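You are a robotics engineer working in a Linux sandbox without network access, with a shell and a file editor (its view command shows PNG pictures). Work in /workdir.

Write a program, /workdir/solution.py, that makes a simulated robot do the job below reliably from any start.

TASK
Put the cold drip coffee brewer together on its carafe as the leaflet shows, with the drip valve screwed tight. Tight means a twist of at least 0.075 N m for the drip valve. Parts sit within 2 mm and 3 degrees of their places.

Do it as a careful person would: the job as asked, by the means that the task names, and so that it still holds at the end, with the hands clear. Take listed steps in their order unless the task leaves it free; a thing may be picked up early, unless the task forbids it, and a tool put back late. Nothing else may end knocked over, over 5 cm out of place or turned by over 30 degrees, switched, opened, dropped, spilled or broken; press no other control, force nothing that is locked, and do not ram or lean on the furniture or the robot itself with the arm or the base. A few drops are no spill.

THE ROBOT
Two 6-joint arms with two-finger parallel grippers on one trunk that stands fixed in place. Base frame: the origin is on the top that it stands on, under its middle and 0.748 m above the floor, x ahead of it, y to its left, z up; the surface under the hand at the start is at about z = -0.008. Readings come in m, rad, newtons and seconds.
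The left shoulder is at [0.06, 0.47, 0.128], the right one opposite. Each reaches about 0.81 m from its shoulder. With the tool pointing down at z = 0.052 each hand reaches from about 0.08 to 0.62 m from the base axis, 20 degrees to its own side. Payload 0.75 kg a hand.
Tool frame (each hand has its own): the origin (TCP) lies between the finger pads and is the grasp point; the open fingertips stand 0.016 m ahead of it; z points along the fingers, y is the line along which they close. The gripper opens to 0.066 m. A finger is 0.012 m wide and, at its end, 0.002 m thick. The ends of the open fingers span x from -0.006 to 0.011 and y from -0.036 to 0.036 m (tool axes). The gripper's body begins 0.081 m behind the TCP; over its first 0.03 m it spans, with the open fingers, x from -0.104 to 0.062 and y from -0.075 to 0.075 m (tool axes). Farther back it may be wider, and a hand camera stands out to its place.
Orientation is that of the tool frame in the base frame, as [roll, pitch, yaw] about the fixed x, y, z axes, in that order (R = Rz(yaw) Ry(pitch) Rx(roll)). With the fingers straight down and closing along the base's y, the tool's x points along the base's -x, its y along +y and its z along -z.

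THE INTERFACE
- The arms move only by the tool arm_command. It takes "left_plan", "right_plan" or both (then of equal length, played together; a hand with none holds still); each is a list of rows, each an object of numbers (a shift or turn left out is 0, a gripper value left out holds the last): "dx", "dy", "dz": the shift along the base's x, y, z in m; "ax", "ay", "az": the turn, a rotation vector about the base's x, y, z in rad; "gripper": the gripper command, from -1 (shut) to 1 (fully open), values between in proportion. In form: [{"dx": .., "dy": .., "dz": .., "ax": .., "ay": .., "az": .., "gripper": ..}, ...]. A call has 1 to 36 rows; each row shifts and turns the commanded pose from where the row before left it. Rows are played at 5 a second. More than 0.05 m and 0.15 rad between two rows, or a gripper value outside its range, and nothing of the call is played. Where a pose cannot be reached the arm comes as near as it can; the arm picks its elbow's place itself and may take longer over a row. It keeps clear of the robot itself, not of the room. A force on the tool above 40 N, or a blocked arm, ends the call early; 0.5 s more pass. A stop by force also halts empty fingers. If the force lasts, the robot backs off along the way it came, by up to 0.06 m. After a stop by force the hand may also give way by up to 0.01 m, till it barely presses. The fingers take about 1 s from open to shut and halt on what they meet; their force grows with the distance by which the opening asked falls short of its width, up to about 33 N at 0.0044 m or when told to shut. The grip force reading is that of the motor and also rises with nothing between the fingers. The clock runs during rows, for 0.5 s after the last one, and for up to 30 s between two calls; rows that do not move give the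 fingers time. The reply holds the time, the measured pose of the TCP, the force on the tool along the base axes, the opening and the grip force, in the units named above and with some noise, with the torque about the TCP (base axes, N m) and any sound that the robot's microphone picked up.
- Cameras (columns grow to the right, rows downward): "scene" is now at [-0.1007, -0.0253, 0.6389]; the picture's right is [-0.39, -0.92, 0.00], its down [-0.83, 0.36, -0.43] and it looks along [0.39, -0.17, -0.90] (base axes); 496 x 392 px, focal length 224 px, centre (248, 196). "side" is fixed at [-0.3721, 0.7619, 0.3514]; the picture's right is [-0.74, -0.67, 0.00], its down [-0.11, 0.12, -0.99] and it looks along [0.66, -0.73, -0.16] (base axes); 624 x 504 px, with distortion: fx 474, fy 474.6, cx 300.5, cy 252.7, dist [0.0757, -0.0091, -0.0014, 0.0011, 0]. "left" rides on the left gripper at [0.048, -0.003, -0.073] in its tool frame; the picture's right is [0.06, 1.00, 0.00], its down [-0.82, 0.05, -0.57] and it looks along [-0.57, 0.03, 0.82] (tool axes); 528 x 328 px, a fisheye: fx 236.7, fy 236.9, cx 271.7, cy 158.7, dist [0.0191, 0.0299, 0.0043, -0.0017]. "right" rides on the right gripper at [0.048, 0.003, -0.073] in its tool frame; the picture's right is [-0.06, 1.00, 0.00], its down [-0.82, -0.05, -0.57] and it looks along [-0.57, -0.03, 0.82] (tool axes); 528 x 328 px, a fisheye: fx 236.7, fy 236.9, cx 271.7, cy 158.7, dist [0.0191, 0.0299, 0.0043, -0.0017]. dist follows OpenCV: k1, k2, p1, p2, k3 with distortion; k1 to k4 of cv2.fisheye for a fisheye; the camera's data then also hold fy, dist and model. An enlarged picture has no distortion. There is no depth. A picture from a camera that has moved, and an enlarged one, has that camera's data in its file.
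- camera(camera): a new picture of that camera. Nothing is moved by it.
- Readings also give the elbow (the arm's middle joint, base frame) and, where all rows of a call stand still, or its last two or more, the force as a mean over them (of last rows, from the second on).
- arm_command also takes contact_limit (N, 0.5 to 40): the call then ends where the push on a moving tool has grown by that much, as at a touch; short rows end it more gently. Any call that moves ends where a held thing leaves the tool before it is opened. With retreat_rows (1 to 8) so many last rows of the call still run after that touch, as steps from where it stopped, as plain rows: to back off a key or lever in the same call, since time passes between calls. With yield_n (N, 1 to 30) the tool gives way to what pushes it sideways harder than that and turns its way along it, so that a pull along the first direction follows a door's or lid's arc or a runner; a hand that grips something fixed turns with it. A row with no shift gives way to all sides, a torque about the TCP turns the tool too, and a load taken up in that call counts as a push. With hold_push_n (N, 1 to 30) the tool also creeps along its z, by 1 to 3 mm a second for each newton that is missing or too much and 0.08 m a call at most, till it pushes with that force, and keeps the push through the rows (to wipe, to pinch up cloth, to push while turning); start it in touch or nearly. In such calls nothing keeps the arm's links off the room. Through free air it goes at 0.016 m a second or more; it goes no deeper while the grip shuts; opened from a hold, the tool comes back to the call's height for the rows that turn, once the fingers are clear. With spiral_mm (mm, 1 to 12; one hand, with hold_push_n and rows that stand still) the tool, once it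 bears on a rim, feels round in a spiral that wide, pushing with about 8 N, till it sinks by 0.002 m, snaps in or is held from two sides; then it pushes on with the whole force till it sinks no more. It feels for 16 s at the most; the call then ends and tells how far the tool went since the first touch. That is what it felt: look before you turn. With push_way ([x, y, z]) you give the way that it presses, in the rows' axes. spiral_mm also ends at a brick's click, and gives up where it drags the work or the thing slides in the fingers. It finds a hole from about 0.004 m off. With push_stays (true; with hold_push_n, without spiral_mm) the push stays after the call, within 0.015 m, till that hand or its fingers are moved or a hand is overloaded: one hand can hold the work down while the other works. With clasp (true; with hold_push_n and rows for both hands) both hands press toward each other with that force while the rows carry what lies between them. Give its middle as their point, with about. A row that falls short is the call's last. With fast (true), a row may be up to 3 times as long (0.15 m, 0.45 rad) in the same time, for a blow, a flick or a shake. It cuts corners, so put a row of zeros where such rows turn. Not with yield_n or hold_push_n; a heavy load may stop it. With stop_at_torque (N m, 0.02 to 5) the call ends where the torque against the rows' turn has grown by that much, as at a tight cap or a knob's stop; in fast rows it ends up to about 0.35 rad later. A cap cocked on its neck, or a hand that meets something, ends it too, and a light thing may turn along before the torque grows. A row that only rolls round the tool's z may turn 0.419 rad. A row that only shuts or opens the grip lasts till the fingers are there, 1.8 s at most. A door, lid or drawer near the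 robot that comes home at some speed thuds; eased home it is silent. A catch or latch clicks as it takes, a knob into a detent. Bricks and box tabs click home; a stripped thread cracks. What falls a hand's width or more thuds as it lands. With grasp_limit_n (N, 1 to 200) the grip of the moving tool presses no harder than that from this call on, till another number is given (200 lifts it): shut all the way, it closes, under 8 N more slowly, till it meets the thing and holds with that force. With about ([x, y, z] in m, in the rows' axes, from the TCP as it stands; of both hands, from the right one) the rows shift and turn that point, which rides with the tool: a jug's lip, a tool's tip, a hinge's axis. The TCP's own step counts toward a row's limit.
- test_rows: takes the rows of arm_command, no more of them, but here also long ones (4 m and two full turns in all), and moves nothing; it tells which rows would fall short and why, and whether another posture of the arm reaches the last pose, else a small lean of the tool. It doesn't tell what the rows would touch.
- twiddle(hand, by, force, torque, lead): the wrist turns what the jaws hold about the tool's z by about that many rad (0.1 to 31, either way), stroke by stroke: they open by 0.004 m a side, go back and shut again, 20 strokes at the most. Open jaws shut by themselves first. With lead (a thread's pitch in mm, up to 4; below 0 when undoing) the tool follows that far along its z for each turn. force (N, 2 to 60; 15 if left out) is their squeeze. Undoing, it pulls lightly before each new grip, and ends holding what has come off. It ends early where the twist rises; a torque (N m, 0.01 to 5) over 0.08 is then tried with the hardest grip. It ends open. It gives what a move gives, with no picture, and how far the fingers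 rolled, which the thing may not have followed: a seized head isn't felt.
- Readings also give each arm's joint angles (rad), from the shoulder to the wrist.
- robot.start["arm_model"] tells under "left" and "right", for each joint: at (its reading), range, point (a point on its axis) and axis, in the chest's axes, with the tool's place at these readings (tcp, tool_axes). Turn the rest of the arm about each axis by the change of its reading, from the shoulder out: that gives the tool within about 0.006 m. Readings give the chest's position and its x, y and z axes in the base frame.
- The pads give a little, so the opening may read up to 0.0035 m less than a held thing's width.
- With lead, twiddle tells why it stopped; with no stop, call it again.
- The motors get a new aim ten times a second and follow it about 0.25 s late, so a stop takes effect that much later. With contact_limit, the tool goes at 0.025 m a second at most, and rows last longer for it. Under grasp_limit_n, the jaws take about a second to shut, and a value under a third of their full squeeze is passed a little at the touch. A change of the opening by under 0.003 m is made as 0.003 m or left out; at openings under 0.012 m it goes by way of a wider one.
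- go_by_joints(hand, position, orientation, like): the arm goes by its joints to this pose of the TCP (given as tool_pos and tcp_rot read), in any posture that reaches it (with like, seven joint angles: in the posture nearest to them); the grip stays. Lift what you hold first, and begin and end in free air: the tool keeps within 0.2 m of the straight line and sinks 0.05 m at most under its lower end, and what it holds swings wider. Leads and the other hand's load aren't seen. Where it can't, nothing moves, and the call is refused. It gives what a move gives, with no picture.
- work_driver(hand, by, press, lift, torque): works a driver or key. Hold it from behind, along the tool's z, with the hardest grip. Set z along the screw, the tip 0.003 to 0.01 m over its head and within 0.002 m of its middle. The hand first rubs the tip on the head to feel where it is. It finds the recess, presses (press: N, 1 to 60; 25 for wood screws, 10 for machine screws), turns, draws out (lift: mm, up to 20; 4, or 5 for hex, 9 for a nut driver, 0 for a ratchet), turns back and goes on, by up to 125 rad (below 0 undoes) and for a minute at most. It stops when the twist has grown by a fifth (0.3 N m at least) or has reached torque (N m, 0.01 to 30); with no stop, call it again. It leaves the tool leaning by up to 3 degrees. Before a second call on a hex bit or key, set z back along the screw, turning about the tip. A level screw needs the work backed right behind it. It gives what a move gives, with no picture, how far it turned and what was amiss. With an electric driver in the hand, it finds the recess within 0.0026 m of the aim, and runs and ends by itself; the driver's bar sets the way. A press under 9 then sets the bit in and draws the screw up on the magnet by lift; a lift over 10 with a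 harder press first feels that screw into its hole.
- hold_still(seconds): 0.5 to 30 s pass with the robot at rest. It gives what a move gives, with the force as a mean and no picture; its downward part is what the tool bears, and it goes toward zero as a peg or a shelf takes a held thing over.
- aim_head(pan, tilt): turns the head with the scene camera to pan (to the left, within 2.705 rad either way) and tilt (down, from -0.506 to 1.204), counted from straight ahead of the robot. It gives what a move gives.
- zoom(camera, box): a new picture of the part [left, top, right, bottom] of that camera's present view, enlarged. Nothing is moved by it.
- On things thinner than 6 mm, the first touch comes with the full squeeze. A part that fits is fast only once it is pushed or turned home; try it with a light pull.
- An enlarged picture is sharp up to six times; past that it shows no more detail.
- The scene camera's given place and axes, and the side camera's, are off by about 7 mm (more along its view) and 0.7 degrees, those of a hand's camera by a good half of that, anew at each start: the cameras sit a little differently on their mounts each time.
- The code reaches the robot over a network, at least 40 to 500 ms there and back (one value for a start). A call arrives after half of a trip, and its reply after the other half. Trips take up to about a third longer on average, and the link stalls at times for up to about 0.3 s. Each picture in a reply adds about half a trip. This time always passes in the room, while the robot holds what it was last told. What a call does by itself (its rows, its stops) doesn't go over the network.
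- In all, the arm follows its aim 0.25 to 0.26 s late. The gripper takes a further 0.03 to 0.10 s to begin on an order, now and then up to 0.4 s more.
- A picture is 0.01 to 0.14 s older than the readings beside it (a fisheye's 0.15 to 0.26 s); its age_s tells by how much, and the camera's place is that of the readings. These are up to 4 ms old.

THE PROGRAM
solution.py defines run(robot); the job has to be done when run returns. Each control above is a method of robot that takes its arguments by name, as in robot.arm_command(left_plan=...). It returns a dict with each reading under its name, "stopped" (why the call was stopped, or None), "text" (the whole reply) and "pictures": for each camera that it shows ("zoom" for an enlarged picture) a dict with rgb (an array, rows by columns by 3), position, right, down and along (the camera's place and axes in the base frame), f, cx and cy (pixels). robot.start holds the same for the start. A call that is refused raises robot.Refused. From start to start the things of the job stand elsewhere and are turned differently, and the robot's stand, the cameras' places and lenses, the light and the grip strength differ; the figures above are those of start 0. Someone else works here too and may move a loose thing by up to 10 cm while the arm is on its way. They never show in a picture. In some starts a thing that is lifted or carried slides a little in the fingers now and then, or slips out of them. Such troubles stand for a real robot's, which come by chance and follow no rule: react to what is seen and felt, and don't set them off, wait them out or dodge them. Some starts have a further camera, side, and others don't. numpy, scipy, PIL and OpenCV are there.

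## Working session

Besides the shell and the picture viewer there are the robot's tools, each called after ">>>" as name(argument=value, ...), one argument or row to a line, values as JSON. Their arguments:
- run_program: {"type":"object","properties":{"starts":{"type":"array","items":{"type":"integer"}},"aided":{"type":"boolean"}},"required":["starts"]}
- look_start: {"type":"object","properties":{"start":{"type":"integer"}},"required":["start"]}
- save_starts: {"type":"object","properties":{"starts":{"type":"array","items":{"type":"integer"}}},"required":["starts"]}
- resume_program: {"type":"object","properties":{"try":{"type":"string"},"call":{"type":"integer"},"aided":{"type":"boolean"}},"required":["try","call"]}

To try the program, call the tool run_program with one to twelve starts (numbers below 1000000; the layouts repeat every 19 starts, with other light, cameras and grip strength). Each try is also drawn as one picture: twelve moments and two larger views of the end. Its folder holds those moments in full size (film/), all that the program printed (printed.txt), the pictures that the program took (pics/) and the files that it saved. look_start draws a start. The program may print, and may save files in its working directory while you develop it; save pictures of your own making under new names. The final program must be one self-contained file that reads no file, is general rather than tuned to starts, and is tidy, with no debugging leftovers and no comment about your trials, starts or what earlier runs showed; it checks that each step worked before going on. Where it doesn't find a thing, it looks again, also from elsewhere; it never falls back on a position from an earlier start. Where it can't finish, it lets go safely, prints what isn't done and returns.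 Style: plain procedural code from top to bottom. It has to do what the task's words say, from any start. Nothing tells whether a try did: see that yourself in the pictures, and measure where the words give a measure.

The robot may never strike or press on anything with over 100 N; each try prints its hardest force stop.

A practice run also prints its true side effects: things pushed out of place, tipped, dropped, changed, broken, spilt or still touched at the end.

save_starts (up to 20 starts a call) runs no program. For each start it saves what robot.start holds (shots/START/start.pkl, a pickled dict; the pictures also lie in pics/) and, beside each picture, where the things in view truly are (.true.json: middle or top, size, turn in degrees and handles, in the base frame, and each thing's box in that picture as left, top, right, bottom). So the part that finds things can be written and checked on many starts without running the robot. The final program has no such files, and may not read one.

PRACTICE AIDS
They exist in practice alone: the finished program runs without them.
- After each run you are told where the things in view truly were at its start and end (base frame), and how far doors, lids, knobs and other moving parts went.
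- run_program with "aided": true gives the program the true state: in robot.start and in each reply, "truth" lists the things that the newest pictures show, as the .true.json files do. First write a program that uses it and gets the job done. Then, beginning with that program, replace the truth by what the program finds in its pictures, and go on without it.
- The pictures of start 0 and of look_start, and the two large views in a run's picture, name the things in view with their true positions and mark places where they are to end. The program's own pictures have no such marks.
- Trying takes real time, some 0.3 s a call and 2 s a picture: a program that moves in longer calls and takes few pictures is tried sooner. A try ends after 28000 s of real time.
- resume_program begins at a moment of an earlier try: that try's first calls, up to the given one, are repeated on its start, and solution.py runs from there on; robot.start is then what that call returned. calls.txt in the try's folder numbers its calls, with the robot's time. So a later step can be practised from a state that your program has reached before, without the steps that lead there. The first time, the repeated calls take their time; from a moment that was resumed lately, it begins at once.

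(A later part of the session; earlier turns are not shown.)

```bash
cd /workdir && cat src/c_motion.py src/d_survey.py
```

```text
# ---------------------------------------------------------------- moving

def command(w, hand, rows):
    reply = w.robot.arm_command(**{hand + "_plan": rows})
    take_readings(w, reply)
    return reply


def drive(w, hand, path, stride=0.035, free=True):
    """Takes the joints along a path of readings.

    A joint stays behind its order by a lag that depends on the way it turns. The orders lead by that
    lag, which is measured anew after each move through free air.
    """
    arm = w.arms[hand]
    rows, last, joints = [], arm.q, np.arange(6)
    for q in path:
        arm.way = np.where(abs(q - last) > 0.0008, q > last, arm.way)
        order = q + arm.lag[arm.way, joints]
        step = step_between(forward(hand, arm.order), forward(hand, order))
        count = int(max(norm(step[:3]) / stride, norm(step[3:]) / 0.145)) + 1
        rows += [dict(zip(("dx", "dy", "dz", "ax", "ay", "az"), (step / count).tolist()))] * count
        arm.order, last = order, q
    rows.append({"dx": 0.0})
    for first in range(0, len(rows), 36):
        stopped = command(w, hand, rows[first:first + 36])["stopped"]
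        if stopped:
            arm.order = arm.q
            raise Again(stopped)
    if free:
        arm.lag[arm.way, joints] = np.clip(arm.order - arm.q, -0.05, 0.05)


def set_gap(w, hand, gap):
    row = {"gripper": float(np.clip(2 * gap / FULL_GAP - 1, -1, 1))}
    command(w, hand, [row, row])


def settle(w, hand, pose, within=0.5 * MM):
    """Brings the tool to a pose near by, correcting until the readings agree."""
    for _ in range(6):
        drive(w, hand, line(w, hand, pose_of(w, hand), pose), stride=0.012)
        miss = step_between(pose_of(w, hand), pose)
        if norm(miss[:2]) < within and abs(miss[2]) < 3 * within and norm(miss[3:5]) < 10 * within:
            return


def within_reach(w, hand, pose):
    """The readings for a pose, with the tool leaning outward as far as the arm's length demands."""
    outward = (pose[:3, 3] - SHOULDER[hand]) * [1, 1, 0]
    for lean in np.arange(0, 1.3, 0.04):
        q = joints_for(w, hand, nudged(pose, np.r_[0, 0, 0, np.cross(outward, UP) * lean / norm(outward)]))
        if norm(wrist_of(hand, forward(hand, q))) < WRIST_REACH + 0.006:
            break
    return q


def reachable(w, hand, pose):
    q = joints_for(w, hand, pose)
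    return norm(wrist_of(hand, forward(hand, q))) < WRIST_REACH and all(q > JOINT_LOW) and all(q < JOINT_HIGH)


def line(w, hand, start, end):
    step = step_between(start, end)
    count = int(norm(step[:3]) / 0.025) + 1
    return [within_reach(w, hand, nudged(start, step * (i + 1) / count)) for i in range(count)]


def hand_points(w, hand, gap):
    """Points on the fingers, their rail, both camera housings and the held part, in the tool frame."""
    finger = [(x, 3 + 0.41 * back, 16 - back) for back in range(0, 70, 10) for x in (-0.37 * back, 2, 9 + 0.3 * back)]
    body = [(x, y, -68) for x in (-32, 0, 32) for y in range(-75, 76, 25)]
    body += [(x, y, z) for x, z in ((45, -64), (68, -70), (-60, -115), (-85, -105), (-106, -103)) for y in (-20, 20)]
    points = both_fingers(finger, gap) + [np.array(body) * MM]
    held = w.arms[hand].held
    if held:
        corners = np.vstack(SECTIONS[held])
        rings = around(corners[:, :1], np.linspace(0, 2 * np.pi, 12, endpoint=False), corners[:, 1:])
        points.append(apply(inv(pose_of(w, hand)) @ pose_of(w, held), rings.reshape(-1, 3)))
    return np.vstack(points)


def obstacles(w, but=()):
    """Upright cylinders (x, y, radius, top) around the parts, the head's pole and the arms' feet."""
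    found = [(0, 0, 0.05, 1)] + [(*shoulder[:2], 0.075, 0.09) for shoulder in SHOULDER.values()]
    for name in (n for foot in on_table(w) for n in pile(w, foot) if n not in but):
        pose = pose_of(w, name)
        x, y, z = apply(pose, UP * HEIGHT[name] / 2)
        sine, cosine = np.sin(tilt_of(pose)), abs(pose[2, 2])
        found.append((x, y, RADIUS[name] + sine * HEIGHT[name] / 2, z + cosine * HEIGHT[name] / 2 + sine * RADIUS[name]))
    return np.array(found)


def clearance(points, cylinders):
    aside = norm(points[:, None, :2] - cylinders[:, :2], axis=2) - cylinders[:, 2]
    return np.maximum(aside, points[:, 2:] - cylinders[:, 3]).min()


def travel(w, hand, goal):
    """Goes up, across and down to a pose, high enough to pass over all that stands in the way."""
    start = pose_of(w, hand)
    points, cylinders = hand_points(w, hand, w.arms[hand].gap), obstacles(w)
    for height in np.arange(max(start[2, 3], goal[2, 3]), 0.5, 0.015):
        rise = line(w, hand, start, raised(start, height - start[2, 3]))
        above = raised(goal, height - goal[2, 3])
        arrival = within_reach(w, hand, above)
        count = int(max(norm(above[:3, 3] - start[:3, 3]) / 0.03, abs(arrival - rise[-1]).max() / 0.12)) + 2
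        across = list(np.linspace(rise[-1], arrival, count)[1:])
        swept = np.vstack([apply(true_tool(w, hand, q), points) for q in np.linspace(rise[-1], arrival, 2 * count)])
        if clearance(swept, cylinders) > min(0.008 + 0.002 * count, 0.025):
            break
    else:
        raise Again("there is no free way")
    drive(w, hand, rise + across + line(w, hand, above, goal))


def park(w, hand):
    pose = frame(SHOULDER[hand] + [0.19, 0, 0.17], [0, np.pi, 0])
    if norm(step_between(pose_of(w, hand), pose)[:3]) > 0.03:
        travel(w, hand, pose)


def best_choice(w, hand, choices, lift, points, but):
    """Which of these tool poses the arm reaches, also from so much higher up, with the most room around it.

    Room is counted from the known things, and from the edge of the ground that they stand on.
    """
    cylinders = obstacles(w, but)
    places = [pose_of(w, name)[:2, 3] for name in on_table(w)] + [SHOULDER["right"][:2], (0, 0), choices[0][:2, 3]]
    yard = cv2.convexHull(np.array(places, np.float32))
    rated = []
    for index, pose in enumerate(choices):
        if norm(wrist_of(hand, raised(pose, lift))) > WRIST_REACH + 0.05:
            continue
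        placed = apply(pose, points)
        room = clearance(placed, cylinders)
        if room > 0.003 and reachable(w, hand, raised(pose, lift)) and reachable(w, hand, pose):
            q = joints_for(w, hand, pose)
            overhang = -min(cv2.pointPolygonTest(yard, (x, y), True) for x, y, _ in placed)
            cost = -min(room, 0.02) + 0.15 * max(overhang, 0.03) + 0.1 * (np.pi - tilt_of(pose)) + 0.001 * abs(q[5])
            rated.append((cost, index))
    return min(rated)[1] if rated else None


def lower(w, hand, goal, press=0.0):
    """Lowers the tool to a pose in small steps. Gives how far above it the tool was held up.

    The arm is soft, so asking for a few mm more than it can go presses with a few newtons only.
    """
    arm = w.arms[hand]
    ask = left = pose_of(w, hand)[2, 3] - goal[2, 3]
    while ask > -press and left - ask < 0.005:
        ask = max(-press, ask - np.clip(ask / 3, 0.003, 0.008))
        aim = joints_for(w, hand, raised(goal, ask))
        drive(w, hand, [aim], stride=0.005, free=False)
        left = pose_of(w, hand)[2, 3] - goal[2, 3]
        aside = joints_for(w, hand, raised(goal, max(left, ask))) - arm.q
        arm.lag[arm.way, np.arange(6)] += np.clip(0.7 * aside, -0.002, 0.002)
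    return left


# ---------------------------------------------------------------- looking from the head

def take_overview(w):
    """One sharp picture of the table, put together from enlarged tiles."""
    height, width = w.robot.start["pictures"]["scene"]["rgb"].shape[:2]
    wide, high = width // 4, height // 4
    tiles = [[w.robot.zoom(camera="scene", box=[left, top, left + wide, top + high])["pictures"]["zoom"]
              for left in range(0, width, wide)] for top in range(high // 2, height - high, high)]
    rgb = np.vstack([np.hstack([tile["rgb"] for tile in row]) for row in tiles])
    return make_view("scene", {**tiles[0][0], "rgb": rgb})


def best_place(w, view, name, attitude, known):
    """Searches the table for the part, with what rests on it. Gives the best score and pose."""
    names = pile(w, name)
    group = {n: attitude @ inv(pose_of(w, name)) @ pose_of(w, n) for n in names}
    table = inv(camera_of(w, view)) @ pose_of(w, "table")
    shifts = np.mgrid[-0.04:0.04:0.002, -0.04:0.04:0.002, 0:1].reshape(3, -1).T
    rough = []
    for patch in np.mgrid[0:0.57:0.08, -0.6:0.61:0.08, 0:1].reshape(3, -1).T:
        pieces, _ = outline_and_motion(view, names, {n: table @ frame(patch) @ group[n] for n in names})
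        if len(pieces) >= 25:
            scores = rough_scores(view, pieces, (shifts @ table[:3, :3].T)[:, None])
            for other in known:
                scores[norm((patch + shifts - pose_of(w, other)[:3, 3])[:, :2], axis=1) < RADIUS[other]] = 0
            rough.append((scores.max(), frame(patch + shifts[scores.argmax()])))
    prior = np.kron(np.ones((len(names),) * 2), np.diag(np.square(doubt(8, 8, 0))))
    prior += np.diag(np.square(doubt(1, 1, 0.015) * len(names)))
    fits = [(0.0, None)]
    for _, place in sorted(rough, key=lambda r: -r[0])[:5]:
        poses = {n: table @ place @ group[n] for n in names}
        fits.append((refine(view, names, poses, prior, np.zeros(len(prior)))[0], place @ attitude))
    return max(fits, key=lambda fit: fit[0])


def survey(w):
    """Moves the arms out of the picture, checks where the parts are, and searches for those not there."""
    for hand in w.arms:
        park(w, hand)
    w.robot.aim_head(pan=0.0, tilt=1.04)
    view = w.overview = take_overview(w)
    known = [name for name in on_table(w) if (observe(w, view, pile(w, name), SURE[name]) or 0) >= SURE[name]]
    for name in on_table(w):
        if name not in known:
            score, pose = best_place(w, view, name, np.eye(4), known)
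            if score < SURE[name]:
                raise GiveUp(f"I cannot find the {name}")
            rest_on(w, name, "table", pose, doubt(30, 0.3, 0.003))
            observe(w, view, pile(w, name))
            known.append(name)
    w.surveyed = True


# ---------------------------------------------------------------- looking from a hand

def hand_view(w, hand):
    arm = w.arms[hand]
    view = make_view(hand, w.robot.zoom(camera=hand, box=HAND_VIEW)["pictures"]["zoom"], arm.gap)
    keep = np.exp(-0.02 - norm((arm.q - arm.last_look) * [1, 1, 1, 1, 1, 0.3]) / 0.6)
    loosen(w, (hand, "wander"), np.multiply(w.spread[hand, "wander"], np.sqrt(1 - keep ** 2)), keep)
    arm.last_look = arm.q
    if arm.held is None:
        observe(w, view, [hand], 0.7)
    mask_fingers(w, view)
    return view


def look(w, hand, wanted=None):
    """Looks at the held part and at the things on the table. The wanted one has to be where it was."""
    view = hand_view(w, hand)
    held = w.arms[hand].held
    if held:
        loosen(w, held, doubt(1.5, 2, 0.03))
        score = observe(w, view, [held], 0.45)
        if score is not None and score < 0.45:
            raise Again(f"the {held} is not in the hand as it should be")
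    for name in sorted(on_table(w), key=lambda n: n != wanted):
        if name == wanted:
            loosen(w, name, doubt(1, 0, 0))
        score = observe(w, view, pile(w, name), 0.42)
        if name == wanted and (score or 0) < 0.42:
            w.surveyed = False
            raise Again(f"the {name} is not where it was")
    w.arms[hand].looks += 1
```

```bash
cd /workdir && cat src/e_skills.py src/f_job.py; cat dev/b.sh dev/e.sh dev/tail0.py dev/tail.py
```

```text
# ---------------------------------------------------------------- taking and placing

YAWS = np.linspace(0, 2 * np.pi, 36, endpoint=False)


def upright(pose):
    return frame(pose[:3, 3])


def foot_of(w, name):
    parent = w.rests[name][0]
    return name if parent == "table" else foot_of(w, parent)


def grip_frame(name, lean):
    """The tool's pose in the frame of a part that it holds."""
    aside, height = np.array(GRIPS[name][:2]) * MM
    return frame([0, aside, height], [0, np.pi - lean, 0]) @ frame(-TIPS)


def approach_gap(name):
    return min(FULL_GAP, GRIPS[name][2] * MM + 0.018)


def choose_grip(w, hand, name, leans):
    grips = [frame(turn=UP * yaw) @ grip_frame(name, lean) for lean in leans for yaw in YAWS]
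    points = hand_points(w, hand, approach_gap(name))
    index = best_choice(w, hand, upright(pose_of(w, name)) @ grips, 0.04, points, pile(w, foot_of(w, name)))
    if index is None:
        raise GiveUp(f"I cannot get at the {name}")
    return grips[index]


def get_to_know(w, hand, name, grip):
    """Looks at a part from well above, from several sides, to learn the errors of this arm."""
    for turn, lift in ((0, 0.12), (0.7, 0.1), (-0.7, 0.09)):
        pose = raised(nudged(grip, np.r_[0, 0, 0, UP * turn]), lift)
        if abs(within_reach(w, hand, pose)[5]) < JOINT_HIGH[5]:
            travel(w, hand, pose)
            look(w, hand, foot_of(w, name))


def pick(w, hand, name, leans):
    arm, foot = w.arms[hand], foot_of(w, name)
    grip = choose_grip(w, hand, name, leans)
    depth = HEIGHT[name] - GRIPS[name][1] * MM

    def target():
        level = UP * GRIPS[name][1] * MM
        return frame(apply(pose_of(w, name), level) - level) @ grip

    set_gap(w, hand, FULL_GAP)
    if arm.looks < 2:
        get_to_know(w, hand, name, target())
    travel(w, hand, raised(target(), depth + 0.04))
    look(w, hand, foot)
    settle(w, hand, raised(target(), depth + 0.012), MM)
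    look(w, hand, foot)
    set_gap(w, hand, approach_gap(name))
    settle(w, hand, raised(target(), depth + 0.005))
    if lower(w, hand, target()) > 0.003:
        raise Again(f"the fingers met something over the {name}")
    set_gap(w, hand, 0)
    if abs(arm.gap - GRIPS[name][2] * MM) > 0.004 or arm.gap < MM:
        raise Again(f"the fingers did not close on the {name}")
    rest_on(w, name, hand, inv(pose_of(w, hand)) @ pose_of(w, name), doubt(1, 1, 0.04))
    arm.held = name
    look(w, hand)
    start = pose_of(w, hand)
    drive(w, hand, line(w, hand, start, raised(start, 0.06 if name == "valve" else 0.035)), stride=0.01)
    look(w, hand)


def holding_at(w, hand, seat, yaw):
    """The tool's pose that sets the held part upright with its foot at seat, turned by yaw."""
    grip = inv(pose_of(w, w.arms[hand].held)) @ pose_of(w, hand)
    return frame(seat, UP * (yaw - np.arctan2(-grip[0, 1], grip[1, 1]))) @ grip


def choose_yaw(w, hand, seat, lift, but, step_back=0.0):
    points = hand_points(w, hand, w.arms[hand].gap + 0.012)
    points = np.vstack([points, points - [step_back, 0, lift]])
    index = best_choice(w, hand, [holding_at(w, hand, seat, yaw) for yaw in YAWS], lift, points, but)
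    return None if index is None else YAWS[index]


def let_go(w, hand, parent, pose, spread):
    arm = w.arms[hand]
    name, arm.held = arm.held, None
    rest_on(w, name, parent, pose, spread)
    set_gap(w, hand, sum(GRIPS[name][2:]) * MM)
    start = pose_of(w, hand)
    drive(w, hand, line(w, hand, start, raised(start, 0.045)), stride=0.01)
    set_gap(w, hand, FULL_GAP)


def put_on(w, hand, name):
    """Sets the held part into its place in the brewer."""
    parent, rise = STEPS[name]

    def seat():
        return apply(pose_of(w, parent), UP * rise * MM)

    stack = pile(w, "carafe")
    sink = max(pose_of(w, n)[2, 3] + HEIGHT[n] for n in stack) - seat()[2]
    step_back = 0.045
    yaw = choose_yaw(w, hand, seat(), sink + 0.014, stack, step_back)
    if yaw is None:
        raise GiveUp(f"the {name}'s place is out of reach")
    travel(w, hand, raised(holding_at(w, hand, seat() + around(step_back, yaw, 0), yaw), sink + 0.035))
    look(w, hand, "carafe")
    settle(w, hand, raised(holding_at(w, hand, seat(), yaw), sink + 0.014), MM)
    look(w, hand)
    settle(w, hand, raised(holding_at(w, hand, seat(), yaw), sink + 0.006))
    left = lower(w, hand, holding_at(w, hand, seat(), yaw), press=0.002)
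    look(w, hand)
    if name == "valve":
        return
    let_go(w, hand, parent, frame(UP * rise * MM), doubt(1.5, 1.5, 0.03))
    look(w, hand, "carafe")


def free_spots(w, name, farthest, room):
    """Bare places on the table, at most so far from the right shoulder, the handiest first."""
    spots = np.mgrid[0.09:0.42:0.015, -0.45:0.13:0.015, 0:1].reshape(3, -1).T + pose_of(w, "table")[:3, 3]
    spots = spots[abs(norm((spots - SHOULDER["right"])[:, :2], axis=1) - farthest + 0.09) < 0.09]
    cylinders = obstacles(w, [name])
    gaps = (norm(spots[:, None, :2] - cylinders[:, :2], axis=2) - cylinders[:, 2]).min(1) - RADIUS[name]
    disc = around(np.linspace(0, RADIUS[name] + 0.02, 24)[:, None], YAWS, 0).reshape(-1, 3)
    pixels = project(w.overview, apply(inv(camera_of(w, w.overview)), spots[:, None] + disc))
    edges = cv2.remap(norm(edge_map(w.overview, 1), axis=2), pixels.astype(np.float32), None, cv2.INTER_LINEAR)
    cost = norm(spots - pose_of(w, name)[:3, 3], axis=1) - 10 * np.minimum(gaps, room)
    return [spots[i] for i in np.argsort(cost) if gaps[i] > 0.02 and edges[i].max() < 0.22]


def shift(w, hand, name, farthest, room):
    """Moves a part to a free place on the table nearer to the right arm."""
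    if w.arms[hand].held != name:
        pick(w, hand, name, (0.25, 0.35, 0.5, 0.65) if hand == "left" else (0, 0.15, 0.3, 0.45, 0.6))
    for spot in free_spots(w, name, farthest, room):
        yaw = choose_yaw(w, hand, spot, 0.03, [])
        if yaw is not None:
            break
    else:
        w.surveyed = False
        raise Again(f"there is no free place for the {name}")
    travel(w, hand, raised(holding_at(w, hand, spot, yaw), 0.035))
    look(w, hand)
    settle(w, hand, raised(holding_at(w, hand, spot, yaw), 0.01), 1.5 * MM)
    lower(w, hand, holding_at(w, hand, spot, yaw), press=MM)
    let_go(w, hand, "table", frame(spot * [1, 1, 0]), doubt(3, 0.3, 0.003))
    look(w, hand, name)
    if hand == "left":
        park(w, hand)


def distance_from(w, hand, name):
    return norm((pose_of(w, name)[:3, 3] - SHOULDER[hand])[:2])


def bring_near(w, name, right_hand_range):
    """Has the left hand pass a part over if it lies too far away for the right one."""
    far = distance_from(w, "right", name) > max(right_hand_range, distance_from(w, "left", name))
    if w.arms["left"].held == name or (far and w.arms["right"].held != name):
        park(w, "right")
        shift(w, "left", name, 0.53, 0.04)


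def stand_carafe(w):
    """Makes sure that the carafe stands where the right hand can work from straight above."""
    bring_near(w, "carafe", 0.64)
    if w.arms["right"].held or not 0.2 < distance_from(w, "right", "carafe") < 0.405:
        shift(w, "right", "carafe", 0.37, 0.06)


def fit_part(w, name):
    bring_near(w, name, 0.56 if name == "filter" else 0.61)
    if w.arms["right"].held != name:
        pick(w, "right", name, (0, 0.1, 0.2, 0.3, 0.4))
    put_on(w, "right", name)


def keep_trying(w, step, *arguments):
    for _ in range(4):
        try:
            if not w.surveyed:
                survey(w)
            return step(w, *arguments)
        except Again as trouble:
            reason = trouble
    raise GiveUp(reason)


def run(robot):
    w = new_world(robot)
    w.surveyed = False
    for name in SOLID:
        rest_on(w, name, "table", frame([-9, 0, 0]), doubt(0, 0, 0))
    rest_on(w, "valve", "stand", frame(UP * VALVE_IN_STAND * MM), doubt(1.5, 0.5, 0.015))
    keep_trying(w, stand_carafe)
    for name in STEPS:
        keep_trying(w, fit_part, name)
    keep_trying(w, screw_in)


def screw_in(w):
    pass
cd /workdir && cat src/*.py dev/tail0.py dev/tail.py > solution.py && python -m py_compile solution.py
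cd /workdir; (echo "RESUME=$1"; cat src/*.py dev/tail0.py dev/tail.py dev/x1.py dev/e.py) > solution.py; python -m py_compile solution.py

import pickle as _pk, time as _tm
LOG=[]
class Rec:
    def __init__(s,r): s.r=r; s.start=r.start; s.Refused=r.Refused; LOG.append(('start',{},r.start,''));s.tag='';s.n=0
    def __getattr__(s,n):
        f=getattr(s.r,n)
        def g(**k):
            t=_tm.time(); s.n+=1; o=f(**k); o['real']=_tm.time()-t; LOG.append((n,k,o,s.tag)); return o
        return g

_depth=[0];_W=[None];_out=open('trace.txt','w')
def _note(*a):
    print('%4d'%_W[0].robot.n,'  '*_depth[0],*a,file=_out,flush=True)
def _f(v,k=1000,p=1): return '['+' '.join('%.*f'%(p,x*k) for x in v)+']'
def _trace(name,after=None):
    f=globals()[name]
    def g(w,*a,**k):
        _W[0]=w
        if not after: _note(name,*[x for x in a if isinstance(x,str)])
        n=w.robot.n;_depth[0]+=1
        try: r=f(w,*a,**k)
        except (Again,GiveUp) as e:
            if not getattr(e,'seen',0): _note('!!',repr(e));e.seen=1
            raise
        finally: _depth[0]-=1
        if after: _note(name,after(w,r,*a,**k),'n=%d'%(w.robot.n-n))
        return r
    globals()[name]=g
def _miss(w,h,pose):
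    m=step_between(pose,pose_of(w,h));return _f(m[:3])+_f(m[3:],57.3)
_obs=observe
def observe(w,view,names,*a,**k):
    before=poses_in(w,view,names);r=_obs(w,view,names,*a,**k)
    if r is not None:
        now=poses_in(w,view,[*w.rests,*names]);n=names[-1]
        LOG.append(('obs',dict(names=names,score=r,poses=now,camera=view.camera,gap=view.gap,call=w.robot.n,clear=np.packbits(view.clear)),{},''))
        if n in SOLID:
            P=pose_of(w,n);par=w.rests[n][0];rel=P[:3,3]-pose_of(w,par)[:3,3];ax=P[:2,2]
            if par in w.arms: Q=inv(pose_of(w,par))@P;rel=apply(Q,UP*GRIPS[n][1]*MM)-TIPS;ax=Q[:2,2]
            d=camera_of(w,view)[:3,:3]@step_between(before[n],now[n])[:3]
            _note('obs','+'.join(x[:4] for x in names),'%.2f'%r,'d',_f(d),'on',par,_f(rel),'ax',_f(ax,57.3))
        elif r<.7 or w.arms[n].looks<1: _note('obs',n,'%.2f'%r,_f(w.mean[w.slot[n,'camera']]))
    return r
_drv=drive
def drive(w,hand,path,*a,**k):
    q0=w.arms[hand].q;r=_drv(w,hand,path,*a,**k);arm=w.arms[hand]
    LOG.append(('drive',dict(hand=hand,q0=q0,goal=path[-1],q=arm.q,order=arm.order,way=arm.way.copy(),free=k.get('free',True),call=w.robot.n),{},''))
    return r
for _n in 'survey pick put_on let_go get_to_know set_down shift screw_in'.split():
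    if _n in globals(): _trace(_n)
_trace('settle',lambda w,r,h,pose,*a,**k:_miss(w,h,pose));_trace('travel',lambda w,r,h,pose,*a,**k:_f(pose[:3,3],p=0)+_miss(w,h,pose));_trace('lower',lambda w,r,h,pose,*a,**k:_miss(w,h,pose))
_trace('set_gap',lambda w,r,h,g:'%.1f->%.1f'%(g*1000,w.arms[h].gap*1000))
_run=run
def run(robot):
    t=_tm.time()
    r=Rec(robot)
    if RESUME: r.start={**r.start,'pictures':_pk.load(open('/workdir/runs/%s/log.pkl'%RESUME[0],'rb'))[0][2]['pictures']}
    try: _run(r)
    finally:
        _pk.dump(LOG,open('log.pkl','wb'));w=_W[0];r=w.robot;w.robot=None;_pk.dump(w,open('world.pkl','wb'));print('real %.0f s, calls %.0f s'%(_tm.time()-t,sum(o.get('real',0) for n,k,o,t in LOG)))
_kt=keep_trying;_SN={}
try: RESUME
except NameError: RESUME=None
def keep_trying(w,step,*a):
    global RESUME
    _W[0]=w;key=(step.__name__,)+a
    if RESUME:
        if key!=RESUME[1]: return
        d=_pk.loads(_pk.load(open('/workdir/runs/%s/snap.pkl'%RESUME[0],'rb'))[RESUME[-1]]);RESUME=None
        w.robot.n=d.pop('robot');vars(w).update(d);take_readings(w,w.robot.start);LOG.append(('resume',dict(call=w.robot.n),{},''))
    _note('STEP',key)
    _SN[key]=_pk.dumps({**vars(w),'robot':w.robot.n,'overview':w.overview and SimpleNamespace(**{**vars(w.overview),'image':None,'maps':{1:edge_map(w.overview,1).astype('f2')}}) if 0 else None});_pk.dump(_SN,open('snap.pkl','wb'))
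    return _kt(w,step,*a)
```

```bash
cd /workdir && cat dev/e.py dev/x1.py dev/ed.py dev/env.py dev/sh.py dev/k1.py; ls runs; ls runs/015*
```

```text
def exp(w):
    h='right';arm=w.arms[h];w.robot.camera(camera='scene')
    lower(w,h,raised(pose_of(w,h),-.005),.003)
    arm.held=None;rest_on(w,'valve','tank',frame(UP*.044),doubt(.7,1,.01))
    set_gap(w,h,.04);look(w,h)
    R=pose_of(w,h);yaw=np.arctan2(-R[0,1],R[1,1])
    def G(): return frame(apply(pose_of(w,'valve'),UP*.087),UP*yaw)@frame(UP*.016,[0,np.pi,0])
    settle(w,h,G());look(w,h)
    def roll(a,t):
        n=int(abs(a)/.4)+1;z=forward(h,arm.order)[:3,2]*a/n
        o=command(w,h,[dict(ax=z[0],ay=z[1],az=z[2])]*n+[{'dx':0}]);arm.order=arm.order+[0,0,0,0,0,a]
        tr(o,t+' lag %.0f'%((arm.order[5]-arm.q[5])*1000))
    def push(d):
        o=command(w,h,[dict(dz=-d/2)]*2);arm.order=inverse(h,raised(forward(h,arm.order),-d));tr(o,'push')
    roll(.3,'free');roll(-.3,'free')
    for k in range(3):
        set_gap(w,h,0);push(.006 if k<2 else .012)
        for a in ([2.75,2.75],[2,1.5,1,.5,.5],[.3]*12)[k]:
            roll(a,'turn')
            if abs(arm.twist)>.16: break
        push(-.006 if k<2 else -.012)
        set_gap(w,h,.04)
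        if k<2: roll(-2.75-arm.q[5],'back');look(w,h);settle(w,h,G())
    look(w,h)
def tr(o,t=''):
    T={x['name'].split()[-1]:x for x in o.get('truth',[])};w=_W[0]
    _note(t,'z%.1f'%(o['right_tool_pos'][2]*1000),'roll %.2f'%o['right_joint angles'][6],o['right_wrist_force'],o['right_wrist_torque'],'gap',o['right_finger_gap'],[T[n]['yaw'] for n in('valve','lid','tank','collar','carafe') if n in T],[(T[n]['foot_top_z'][0],T[n]['tilt']) for n in('valve','tank') if n in T],o['stopped'] or '',o.get('sound',''))
def _run(robot):
    w=new_world(robot);keep_trying(w,screw_in);exp(w)
import glob
def sub(old,new,count=1):
    hits=[f for f in glob.glob('/workdir/src/*.py') if old in open(f).read()]
    assert len(hits)==1,(hits,old)
    s=open(hits[0]).read();assert s.count(old)==count,(s.count(old),old)
    open(hits[0],'w').write(s.replace(old,new))
def func(name,new):
    import re
    for f in glob.glob('/workdir/src/*.py'):
        s=open(f).read();m=re.search(r'^def %s\(.*?(?=^def |^# ---|^[A-Z_]+ =|\Z)'%name,s,re.S|re.M)
        if m: open(f,'w').write(s[:m.start()]+(new.strip('\n')+'\n\n\n' if new else '')+s[m.end():]);return
    raise KeyError(name)
import glob,json,time,sys,pickle
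from util import load,sheet,N
for _f in sorted(glob.glob('/workdir/src/*.py')): exec(compile(open(_f).read(),_f,'exec'))
np.set_printoptions(suppress=True,linewidth=220,precision=2)
def short(n): return n.split()[-1]
def truth(tr): return {short(t['name']):np.array([t['centre'][0],t['centre'][1],t['foot_top_z'][0]]) for t in tr if t['name'] in N+['valve stand']}
def draw(view,rgb,names,poses,scale=1):
    im=cv2.resize(rgb,None,fx=scale,fy=scale,interpolation=cv2.INTER_CUBIC)
    for name in names:
        P=visible_outline(view,name,poses)
        if not len(P): continue
        uv=project(view,P);o,s=edges_across(view,uv,3);m=(s*np.exp(-.5*o**2/2)).max(1)
        for q,g in zip(uv,m):
            for p in q[1:3]: cv2.circle(im,tuple(int(c) for c in np.round(((p+.5)*scale-.5)*16)),16,(0,255,0) if g>.4 else (255,0,0),-1,cv2.LINE_AA,4)
    return im
from env import *
def pictures(L):
    n=0;P={}
    for m,k,o,t in L[1:]:
        if m=='resume': n=k['call']
        if m in('obs','drive','resume'): continue
        n+=1
        if m=='zoom': P[n]=(k['camera'],o['pictures']['zoom'])
    return P
def overlay(L,P,c,raw=False):
    cam,pic=P[c];im=pic['rgb'].copy();txt=str(c)
    for m,k,o,t in L:
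        if m=='obs' and k['call']==c and cam!='scene':
            v=make_view(cam,pic,k['gap']);v.clear=np.unpackbits(k['clear'])[:v.clear.size].reshape(v.clear.shape)
            if not raw: im=draw(v,im,k['names'],k['poses'])
            txt+=' %s %.2f'%(k['names'][-1][:4],k['score'])
    cv2.putText(im,txt,(4,20),0,.6,(0,0,255),2);return im
if __name__=='__main__':
    L=load(sys.argv[1]);P=pictures(L);a=sys.argv[2:]
    sheet([overlay(L,P,abs(int(c)),int(c)<0) for c in a],min(len(a),3 if len(a)<7 else 4),size=528 if len(a)<4 else 400)
from env import *
def jac(h,q): return np.array([step_between(forward(h,q),forward(h,q+e*1e-6))*1e6 for e in np.eye(6)]).T
def drives(run,h):
    out=[]
    for n,k,o,t in load(run):
        if n=='arm_command': last=o
        if n=='drive' and k['hand']==h: out.append((k['q0'],k['goal'],k['q'],k['order'],k['way'],jac(h,k['q']).T@np.r_[last[h+'_wrist_force'],last[h+'_wrist_torque']],[k['call'],k['free'],0,0,0,0]))
    return np.array(out).transpose(1,0,2)
if __name__=='__main__':
  for run in ('011_start0','012_start1'):
    q0,g,q,o,way,tau,c=drives(run,'right');lag=o-q
    a=q[:,1]+.196;b=q[:,1]+q[:,2];r=.306*np.sin(a)+.3*np.sin(b)
    for j in range(6):
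        X=np.c_[lag[:,j],np.ones(len(q)),r-.4];k=np.linalg.lstsq(X,tau[:,j],rcond=None)[0];t=''
        for sg in(1,-1):
          for lo,hi in((.002,.03),(.03,9)):
            m=((q-q0)[:,j]*sg>lo)&((q-q0)[:,j]*sg<hi)
            if m.sum()<4: t+='        -       ';continue
            Y=np.c_[np.ones(m.sum()),(r[m]-.4)*10];cc=np.linalg.lstsq(Y,lag[m,j]*1000,rcond=None)[0]
            t+=' %5.1f%+.1f~%.1f |'%(cc[0],cc[1],np.median(abs(Y@cc-lag[m,j]*1000))*1.48)
        print(j,'K %.0f'%-k[0],k[1:],'~%.2f'%np.std(X@k-tau[:,j]),t)
  p0=None
  for i,(n,k,o,t) in enumerate([l for l in load('015_start1') if l[0] not in('obs','drive','resume')]):
    if n=='arm_command' and i+373>385 and (i+373<403 or i%3==0):
        P=frame(o['right_tool_pos'],Rotation.from_euler('xyz',o['right_tcp_rot']).as_matrix());q=inverse('right',P)
        if p0 is None: p0,q0=P,q
        print(i+373,(P-p0)[:3,3]*1000,((q-q0)*1000).round())
002_start0
003_start0
004_start4
004_start6
004_start7
005_start15
005_start4
005_start7
006_start0
007_start0
008_start0
009_start1
009_start2
009_start5
010_start0
011_start0
012_start1
013_start1
014_start1
015_start1
calls.txt
film
film.png
log.pkl
pics
printed.txt
snap.pkl
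solution.py
trace.txt
world.pkl
```

```bash
cd /workdir && tail -n 60 runs/012_start1/trace.txt | cut -c1-150; cat dev/truth1.json | head -c 2500
```

```text
 279    obs lid 0.78 d [-0.0 -0.3 0.2] on table [31.1 -160.6 0.1] ax [0.0 0.0]
 279  STEP ('fit_part', 'lid')
 279  pick right lid
 280    set_gap 66.0->66.0 n=1
 282    travel [34 -158 84][-1.2 1.3 2.2][1.2 -0.6 0.3] n=2
 283    obs lid 0.83 d [-0.0 0.3 -0.2] on table [31.0 -160.5 0.1] ax [-0.0 -0.0]
 285    settle [-0.3 0.7 -1.3][0.3 0.0 0.0] n=2
 286    obs lid 0.85 d [0.1 0.1 -0.1] on table [31.1 -160.4 0.1] ax [-0.0 -0.0]
 287    set_gap 42.0->42.0 n=1
 291    settle [-0.1 0.4 -0.7][0.2 0.1 0.2] n=4
 295    lower [-0.6 -0.7 0.1][-0.0 0.1 -0.3] n=4
 296    set_gap 0.0->22.4 n=1
 297    obs lid 0.86 d [0.5 -0.5 0.0] on right [-1.2 -0.0 -0.8] ax [-0.1 0.1]
 299    obs lid 0.86 d [0.1 0.1 -0.0] on right [-1.2 -0.0 -0.8] ax [0.1 0.0]
 299  put_on right lid
 301    travel [260 -269 266][-0.3 0.3 1.0][-0.3 2.0 0.6] n=2
 302    obs lid 0.80 d [0.0 -0.1 0.0] on right [-1.2 -0.0 -0.8] ax [0.1 -0.2]
 302    obs cara+coll+bask+spre+filt+tank 0.57 d [0.1 0.1 -0.0] on collar [0.0 0.1 14.6] ax [-0.1 -0.1]
 302    obs stan+valv 0.82 d [0.2 -0.3 0.2] on stand [-0.4 -0.0 3.7] ax [-0.5 -0.4]
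 304    settle [0.3 -0.8 0.0][-0.1 -0.1 -0.0] n=2
 305    obs lid 0.79 d [0.0 0.0 -0.0] on right [-1.2 -0.0 -0.8] ax [-0.0 0.0]
 305    obs stan+valv 0.85 d [-0.0 -0.1 0.1] on stand [-0.4 -0.0 3.7] ax [-0.5 -0.4]
 305    obs cara+coll+bask+spre+filt+tank 0.73 d [0.3 0.1 0.4] on collar [0.0 0.1 14.7] ax [-0.1 -0.1]
 311    settle [0.1 -0.3 0.8][0.1 -0.0 -0.1] n=6
 316    lower [0.5 0.2 -0.8][0.1 -0.0 -0.1] n=5
 317    obs lid 0.81 d [-0.1 -0.1 0.1] on right [-1.2 0.0 -0.9] ax [0.2 -0.1]
 317    obs cara+coll+bask+spre+filt+tank 0.72 d [-0.3 -0.2 0.2] on collar [0.1 0.1 14.7] ax [-0.1 -0.1]
 317    let_go right tank
 318      set_gap 38.0->38.2 n=1
 320      set_gap 66.0->66.0 n=1
 321    obs cara+coll+bask+spre+filt+tank+lid 0.77 d [0.5 0.6 -0.4] on tank [0.3 -0.0 98.2] ax [0.3 0.0]
 321  STEP ('fit_part', 'valve')
 321  pick right valve
 322    set_gap 66.0->66.0 n=1
 323    travel [273 -460 164][-1.8 -1.5 2.3][0.1 -0.9 -0.1] n=1
 324    obs stan+valv 0.87 d [-0.9 1.1 -0.2] on stand [-1.1 0.9 3.8] ax [-0.4 -0.7]
 326    settle [-0.2 0.2 -0.7][0.1 -0.0 0.1] n=2
 327    obs stan+valv 0.85 d [-0.0 0.0 -0.3] on stand [-1.1 1.2 3.8] ax [-0.6 -0.8]
 328    set_gap 40.0->40.0 n=1
 334    settle [-0.3 -0.6 0.2][0.2 -0.1 -0.2] n=6
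 339    lower [0.1 0.0 0.6][0.1 0.0 -0.1] n=5
 340    set_gap 0.0->20.4 n=1
 341    obs stan 0.85 d [0.1 0.1 0.2] on table [276.4 -463.0 0.0] ax [-0.0 -0.0]
 343    obs valv 0.80 d [0.9 -1.0 0.2] on right [-0.3 -0.1 -0.1] ax [-0.7 0.9]
 343    obs stan 0.91 d [-1.0 -0.4 0.1] on table [276.1 -463.0 0.0] ax [-0.0 -0.0]
 343  put_on right valve
 344    travel [260 -268 359][0.8 2.9 -0.6][-0.6 0.2 -0.7] n=1
 345    obs valv 0.62 d [-2.1 -1.3 -0.1] on right [-0.5 -0.2 0.1] ax [0.8 0.6]
 345    obs cara+coll+bask+spre+filt+tank+lid 0.70 d [0.0 -0.0 0.1] on tank [0.1 -0.1 98.0] ax [0.2 0.0]
 345    obs stan 0.80 d [-1.6 -0.1 -0.1] on table [275.8 -463.1 0.0] ax [-0.0 -0.0]
 351    settle [-0.1 0.2 -0.5][0.0 -0.0 -0.3] n=6
 352    obs valv 0.81 d [5.3 1.9 -0.1] on right [-0.3 -0.2 0.3] ax [-2.7 0.6]
 352    obs stan 0.82 d [0.0 0.4 -0.2] on table [275.7 -463.0 0.0] ax [-0.0 -0.0]
 352    obs cara+coll+bask+spre+filt+tank+lid 0.80 d [-0.1 -0.2 0.5] on tank [0.1 -0.0 98.1] ax [0.2 0.0]
 358    settle [0.3 -0.4 0.2][-0.2 -0.0 -0.0] n=6
 372    lower [-0.1 0.0 -1.6][-0.1 0.1 0.1] n=14
 373    obs stan 0.84 d [-0.3 -0.0 -0.0] on table [275.7 -463.0 0.0] ax [-0.0 -0.0]
 373    obs cara+coll+bask+spre+filt+tank+lid 0.71 d [-1.1 -0.2 0.2] on tank [-0.3 -0.0 98.5] ax [0.2 0.0]
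 373  STEP ('g',)
 373  screw_in
{"glass carafe": {"name": "glass carafe", "centre": [0.302, -0.255, 0.041], "size": [0.086, 0.086, 0.085], "yaw": 84.0, "tilt": 0, "foot_top_z": [-0.001, 0.084]}, "wooden collar": {"name": "wooden collar", "centre": [0.238, -0.096, 0.01], "size": [0.082, 0.082, 0.023], "yaw": -61.0, "tilt": 0, "foot_top_z": [-0.001, 0.022]}, "grounds basket": {"name": "grounds basket", "centre": [0.362, -0.151, 0.025], "size": [0.054, 0.054, 0.052], "yaw": 119.0, "tilt": 0, "foot_top_z": [-0.001, 0.051]}, "mesh filter": {"name": "mesh filter", "centre": [0.373, 0.045, 0.019], "size": [0.039, 0.039, 0.04], "yaw": -122.0, "tilt": 0, "foot_top_z": [-0.001, 0.039], "box": [-14, 73, -3, 97]}, "drip spreader": {"name": "drip spreader", "centre": [0.388, -0.063, 0.007], "size": [0.049, 0.049, 0.017], "yaw": 115.0, "tilt": 0, "foot_top_z": [-0.001, 0.016]}, "drip tank": {"name": "drip tank", "centre": [0.188, -0.223, 0.052], "size": [0.062, 0.062, 0.106], "yaw": -110.0, "tilt": 0, "foot_top_z": [-0.001, 0.105]}, "wooden tank lid": {"name": "wooden tank lid", "centre": [0.027, -0.163, 0.012], "size": [0.062, 0.062, 0.026], "yaw": -34.0, "tilt": 0, "foot_top_z": [-0.001, 0.025]}, "drip valve": {"name": "drip valve", "centre": [0.271, -0.466, 0.054], "size": [0.022, 0.022, 0.103], "yaw": 93.0, "tilt": 1, "foot_top_z": [0.003, 0.106]}, "arcade stick case": {"name": "arcade stick case", "centre": [0.411, 0.461, 0.044], "size": [0.29, 0.196, 0.091], "yaw": -104.0, "tilt": 0, "foot_top_z": [-0.001, 0.09], "box": [70, -61, 425, 170]}, "small black button": {"name": "small black button", "centre": [0.324, 0.213, 0.011], "size": [0.027, 0.027, 0.025], "yaw": 76.0, "tilt": 0, "foot_top_z": [-0.001, 0.024], "box": [23, 6, 59, 44]}, "shaft sleeve": {"name": "shaft sleeve", "centre":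 [0.424, 0.246, 0.021], "size": [0.014, 0.014, 0.029], "yaw": 76.0, "tilt": 0, "foot_top_z": [0.007, 0.036], "box": [67, 90, 90, 111]}, "valve stand": {"name": "valve stand", "centre": [0.272, -0.466, 0.021], "size": [0.056, 0.056, 0.045], "yaw": -87.0, "tilt": 0, "foot_top_z": [-0.001, 0.044]}, "arcade stick leaflet": {"name": "arcade stick leaflet", "centre": [0.705, 0.388, 0.131], "size": [0.42, 0.193, 0.265], "yaw": -104.0, "tilt": 0, "foot_top_z": [-0.001, 0.264], "box": [67, 183, 364, 397]}, "dust washer": {"name": "dust washer", "centre": [0.41, 0.19, 0.02], "size": [0.038, 0.038, 0.002], "yaw": 76.0, "tilt": 0, "foot_top_z": [0.019, 0.021], "box": [32, 78, 60, 113]}}
```

View /workdir/runs/015_start1/film.png

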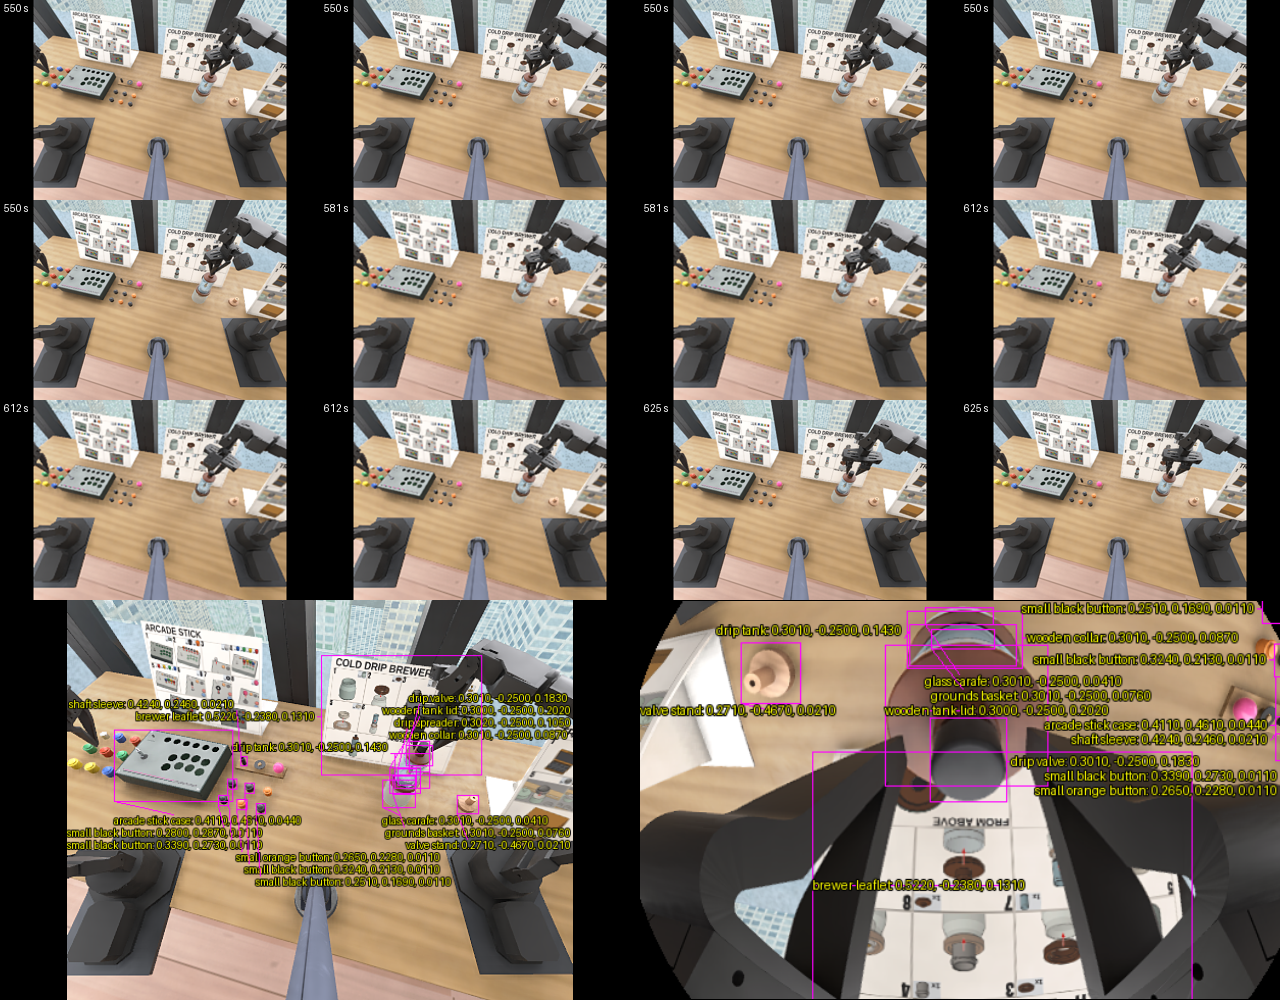

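```bash
cd /workdir && cat runs/015_start1/trace.txt | cut -c1-190 | grep -v 'obs stan'
```

```text
 373  STEP ('g',)
 373  screw_in
 377  lower [-0.3 0.1 -0.5][0.1 -0.1 0.0] n=3
 378  set_gap 40.0->40.4 n=1
 379  obs cara+coll+bask+spre+filt+tank+lid+valv 0.67 d [-0.3 0.0 -0.8] on tank [0.2 0.2 43.3] ax [-0.2 -0.2]
 383  settle [-0.2 -0.2 -0.1][0.1 -0.2 0.1] n=4
 384  obs cara+coll+bask+spre+filt+tank+lid+valv 0.70 d [-0.1 -0.2 -0.2] on tank [0.3 0.2 43.3] ax [-0.3 -0.1]
 385  free lag 10 z236.8 roll -2.49 [-6.3, -4.7, -4.4] [0.19, -0.17, 0.02] gap 0.0404 [164.0, 126.0, -51.0, -69.0, 84.0] [(0.134, 0), (0.09, 0)]  
 386  free lag -7 z236.6 roll -2.77 [-8.2, -7.0, -8.7] [0.27, -0.19, -0.05] gap 0.0404 [164.0, 126.0, -51.0, -69.0, 84.0] [(0.134, 0), (0.09, 0)]  
 387  set_gap 0.0->20.4 n=1
 388  push z236.0 roll -2.78 [5.0, 4.4, 18.6] [-0.34, 0.31, -0.05] gap 0.0204 [164.0, 126.0, -51.0, -69.0, 84.0] [(0.134, 0), (0.09, 0)]  
 389  turn lag 1 z234.7 roll -0.03 [5.7, 4.2, 16.1] [-0.24, 0.38, 0.03] gap 0.0204 [7.0, 124.0, -53.0, -69.0, 84.0] [(0.133, 0), (0.09, 0)]  
 390  turn lag -0 z234.4 roll 2.72 [-6.0, -3.1, 0.2] [-0.04, -0.23, 0.05] gap 0.0204 [-150.0, 121.0, -55.0, -71.0, 84.0] [(0.133, 1), (0.09, 1)]  
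 391  push z234.8 roll 2.72 [-8.8, -5.4, -3.4] [0.2, -0.37, 0.06] gap 0.0204 [-150.0, 121.0, -56.0, -71.0, 84.0] [(0.133, 0), (0.09, 0)]  
 392  set_gap 40.0->40.4 n=1
 393  back lag -5 z236.3 roll -2.75 [-7.7, -6.9, -8.1] [0.29, -0.25, -0.04] gap 0.0404 [-150.0, 121.0, -56.0, -71.0, 84.0] [(0.133, 0), (0.09, 0)]  
 394  obs cara+coll+bask+spre+filt+tank+lid+valv 0.69 d [-0.2 0.4 -0.3] on tank [0.4 0.1 43.0] ax [-0.3 -0.1]
 395  settle [0.5 -0.1 -0.3][-0.0 0.1 -0.0] n=1
 396  set_gap 0.0->20.4 n=1
 397  push z235.4 roll -2.78 [6.3, 3.8, 18.9] [-0.37, 0.34, 0.03] gap 0.0204 [-150.0, 120.0, -57.0, -71.0, 84.0] [(0.133, 0), (0.09, 0)]  
 398  turn lag 7 z235.1 roll -0.79 [4.9, 4.6, 17.6] [-0.38, 0.34, 0.03] gap 0.0204 [95.0, 119.0, -58.0, -72.0, 83.0] [(0.133, 1), (0.09, 1)]  
 399  turn lag 0 z234.4 roll 0.72 [0.5, 0.5, 10.2] [-0.02, -0.13, 0.03] gap 0.0204 [9.0, 117.0, -60.0, -74.0, 80.0] [(0.133, 2), (0.089, 2)]  
 400  turn lag -4 z234.3 roll 1.72 [-4.9, -5.0, 2.8] [-0.1, 0.02, 0.07] gap 0.0204 [-48.0, 115.0, -61.0, -76.0, 80.0] [(0.133, 2), (0.09, 2)]  
 401  turn lag -3 z234.1 roll 2.22 [-7.8, -6.6, 0.3] [0.11, -0.25, 0.07] gap 0.0204 [-77.0, 115.0, -62.0, -76.0, 80.0] [(0.132, 2), (0.089, 2)]  
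 402  turn lag -1 z233.9 roll 2.72 [-4.6, -2.5, 1.8] [-0.12, 0.1, 0.04] gap 0.0204 [-106.0, 115.0, -62.0, -76.0, 80.0] [(0.132, 1), (0.089, 1)]  
 403  push z234.6 roll 2.72 [-9.9, -6.6, -3.2] [0.33, -0.27, 0.03] gap 0.0204 [-106.0, 115.0, -62.0, -76.0, 80.0] [(0.133, 1), (0.09, 1)]  
 404  set_gap 40.0->40.4 n=1
 405  back lag -6 z235.6 roll -2.75 [-7.9, -9.1, -8.0] [0.2, -0.24, -0.05] gap 0.0404 [-106.0, 115.0, -62.0, -76.0, 80.0] [(0.132, 0), (0.09, 0)]  
 406  obs cara+coll+bask+spre+filt+tank+lid+valv 0.60 d [0.5 2.5 -0.8] on tank [0.5 0.2 42.8] ax [-0.4 -0.1]
 408  settle [0.0 -0.0 0.1][-0.0 -0.1 0.3] n=2
 409  set_gap 0.0->20.4 n=1
 410  push z235.7 roll -2.79 [4.2, 3.5, 25.4] [-0.42, 0.24, -0.04] gap 0.0204 [-105.0, 115.0, -62.0, -76.0, 80.0] [(0.132, 1), (0.09, 1)]  
 411  turn lag 14 z235.5 roll -2.50 [0.5, 0.6, 19.6] [-0.55, 0.02, 0.09] gap 0.0204 [-122.0, 113.0, -64.0, -76.0, 80.0] [(0.132, 1), (0.09, 1)]  
 412  turn lag 19 z234.9 roll -2.20 [3.7, 3.6, 22.5] [-0.7, 0.21, 0.09] gap 0.0206 [-139.0, 112.0, -65.0, -77.0, 79.0] [(0.132, 1), (0.09, 1)]  
 413  turn lag 15 z234.8 roll -1.90 [0.0, 0.7, 18.7] [-0.47, -0.02, 0.08] gap 0.0206 [-156.0, 112.0, -65.0, -77.0, 79.0] [(0.132, 1), (0.09, 1)]  
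 414  turn lag 12 z234.6 roll -1.60 [0.7, 0.6, 19.9] [-0.29, 0.34, 0.09] gap 0.0206 [-174.0, 112.0, -65.0, -77.0, 79.0] [(0.132, 0), (0.09, 0)]  
 415  turn lag 15 z234.5 roll -1.30 [3.5, 1.9, 24.0] [-0.51, 0.46, 0.1] gap 0.0206 [169.0, 112.0, -65.0, -78.0, 79.0] [(0.132, 0), (0.09, 0)]  
 416  turn lag 12 z234.3 roll -1.00 [3.1, 3.7, 22.3] [-0.43, 0.39, 0.1] gap 0.0206 [151.0, 112.0, -65.0, -78.0, 79.0] [(0.132, 0), (0.09, 0)]  
 417  turn lag 14 z234.0 roll -0.70 [4.5, 3.2, 22.4] [-0.35, 0.43, 0.07] gap 0.0204 [134.0, 112.0, -65.0, -78.0, 79.0] [(0.132, 1), (0.09, 1)]  
 418  turn lag 12 z233.7 roll -0.40 [2.7, 3.7, 20.3] [-0.25, 0.23, 0.06] gap 0.0204 [117.0, 112.0, -65.0, -78.0, 79.0] [(0.132, 1), (0.09, 1)]  
 419  turn lag 9 z233.7 roll -0.09 [4.3, 4.4, 22.0] [-0.2, 0.3, 0.08] gap 0.0204 [100.0, 111.0, -65.0, -78.0, 78.0] [(0.132, 1), (0.09, 1)]  
 420  turn lag 7 z233.6 roll 0.21 [1.9, 1.4, 15.6] [-0.34, -0.03, 0.08] gap 0.0204 [84.0, 111.0, -66.0, -78.0, 78.0] [(0.132, 1), (0.09, 1)]  
 421  turn lag 7 z233.4 roll 0.51 [-1.5, -0.3, 12.1] [-0.07, -0.29, 0.04] gap 0.0204 [67.0, 111.0, -66.0, -78.0, 78.0] [(0.132, 1), (0.089, 1)]  
 422  turn lag 0 z233.3 roll 0.81 [-0.1, -1.5, 13.2] [-0.07, -0.2, 0.06] gap 0.0204 [49.0, 111.0, -66.0, -79.0, 78.0] [(0.132, 2), (0.089, 2)]  
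 423  push z234.8 roll 0.82 [-9.0, -8.1, -3.4] [0.23, -0.34, 0.05] gap 0.0204 [49.0, 111.0, -66.0, -79.0, 78.0] [(0.133, 1), (0.091, 1)]  
 424  set_gap 40.0->40.4 n=1
 425  obs cara+coll+bask+spre+filt+tank+lid+valv 0.76 d [-1.0 4.1 -0.5] on tank [0.3 0.1 42.6] ax [-0.4 0.0]
```

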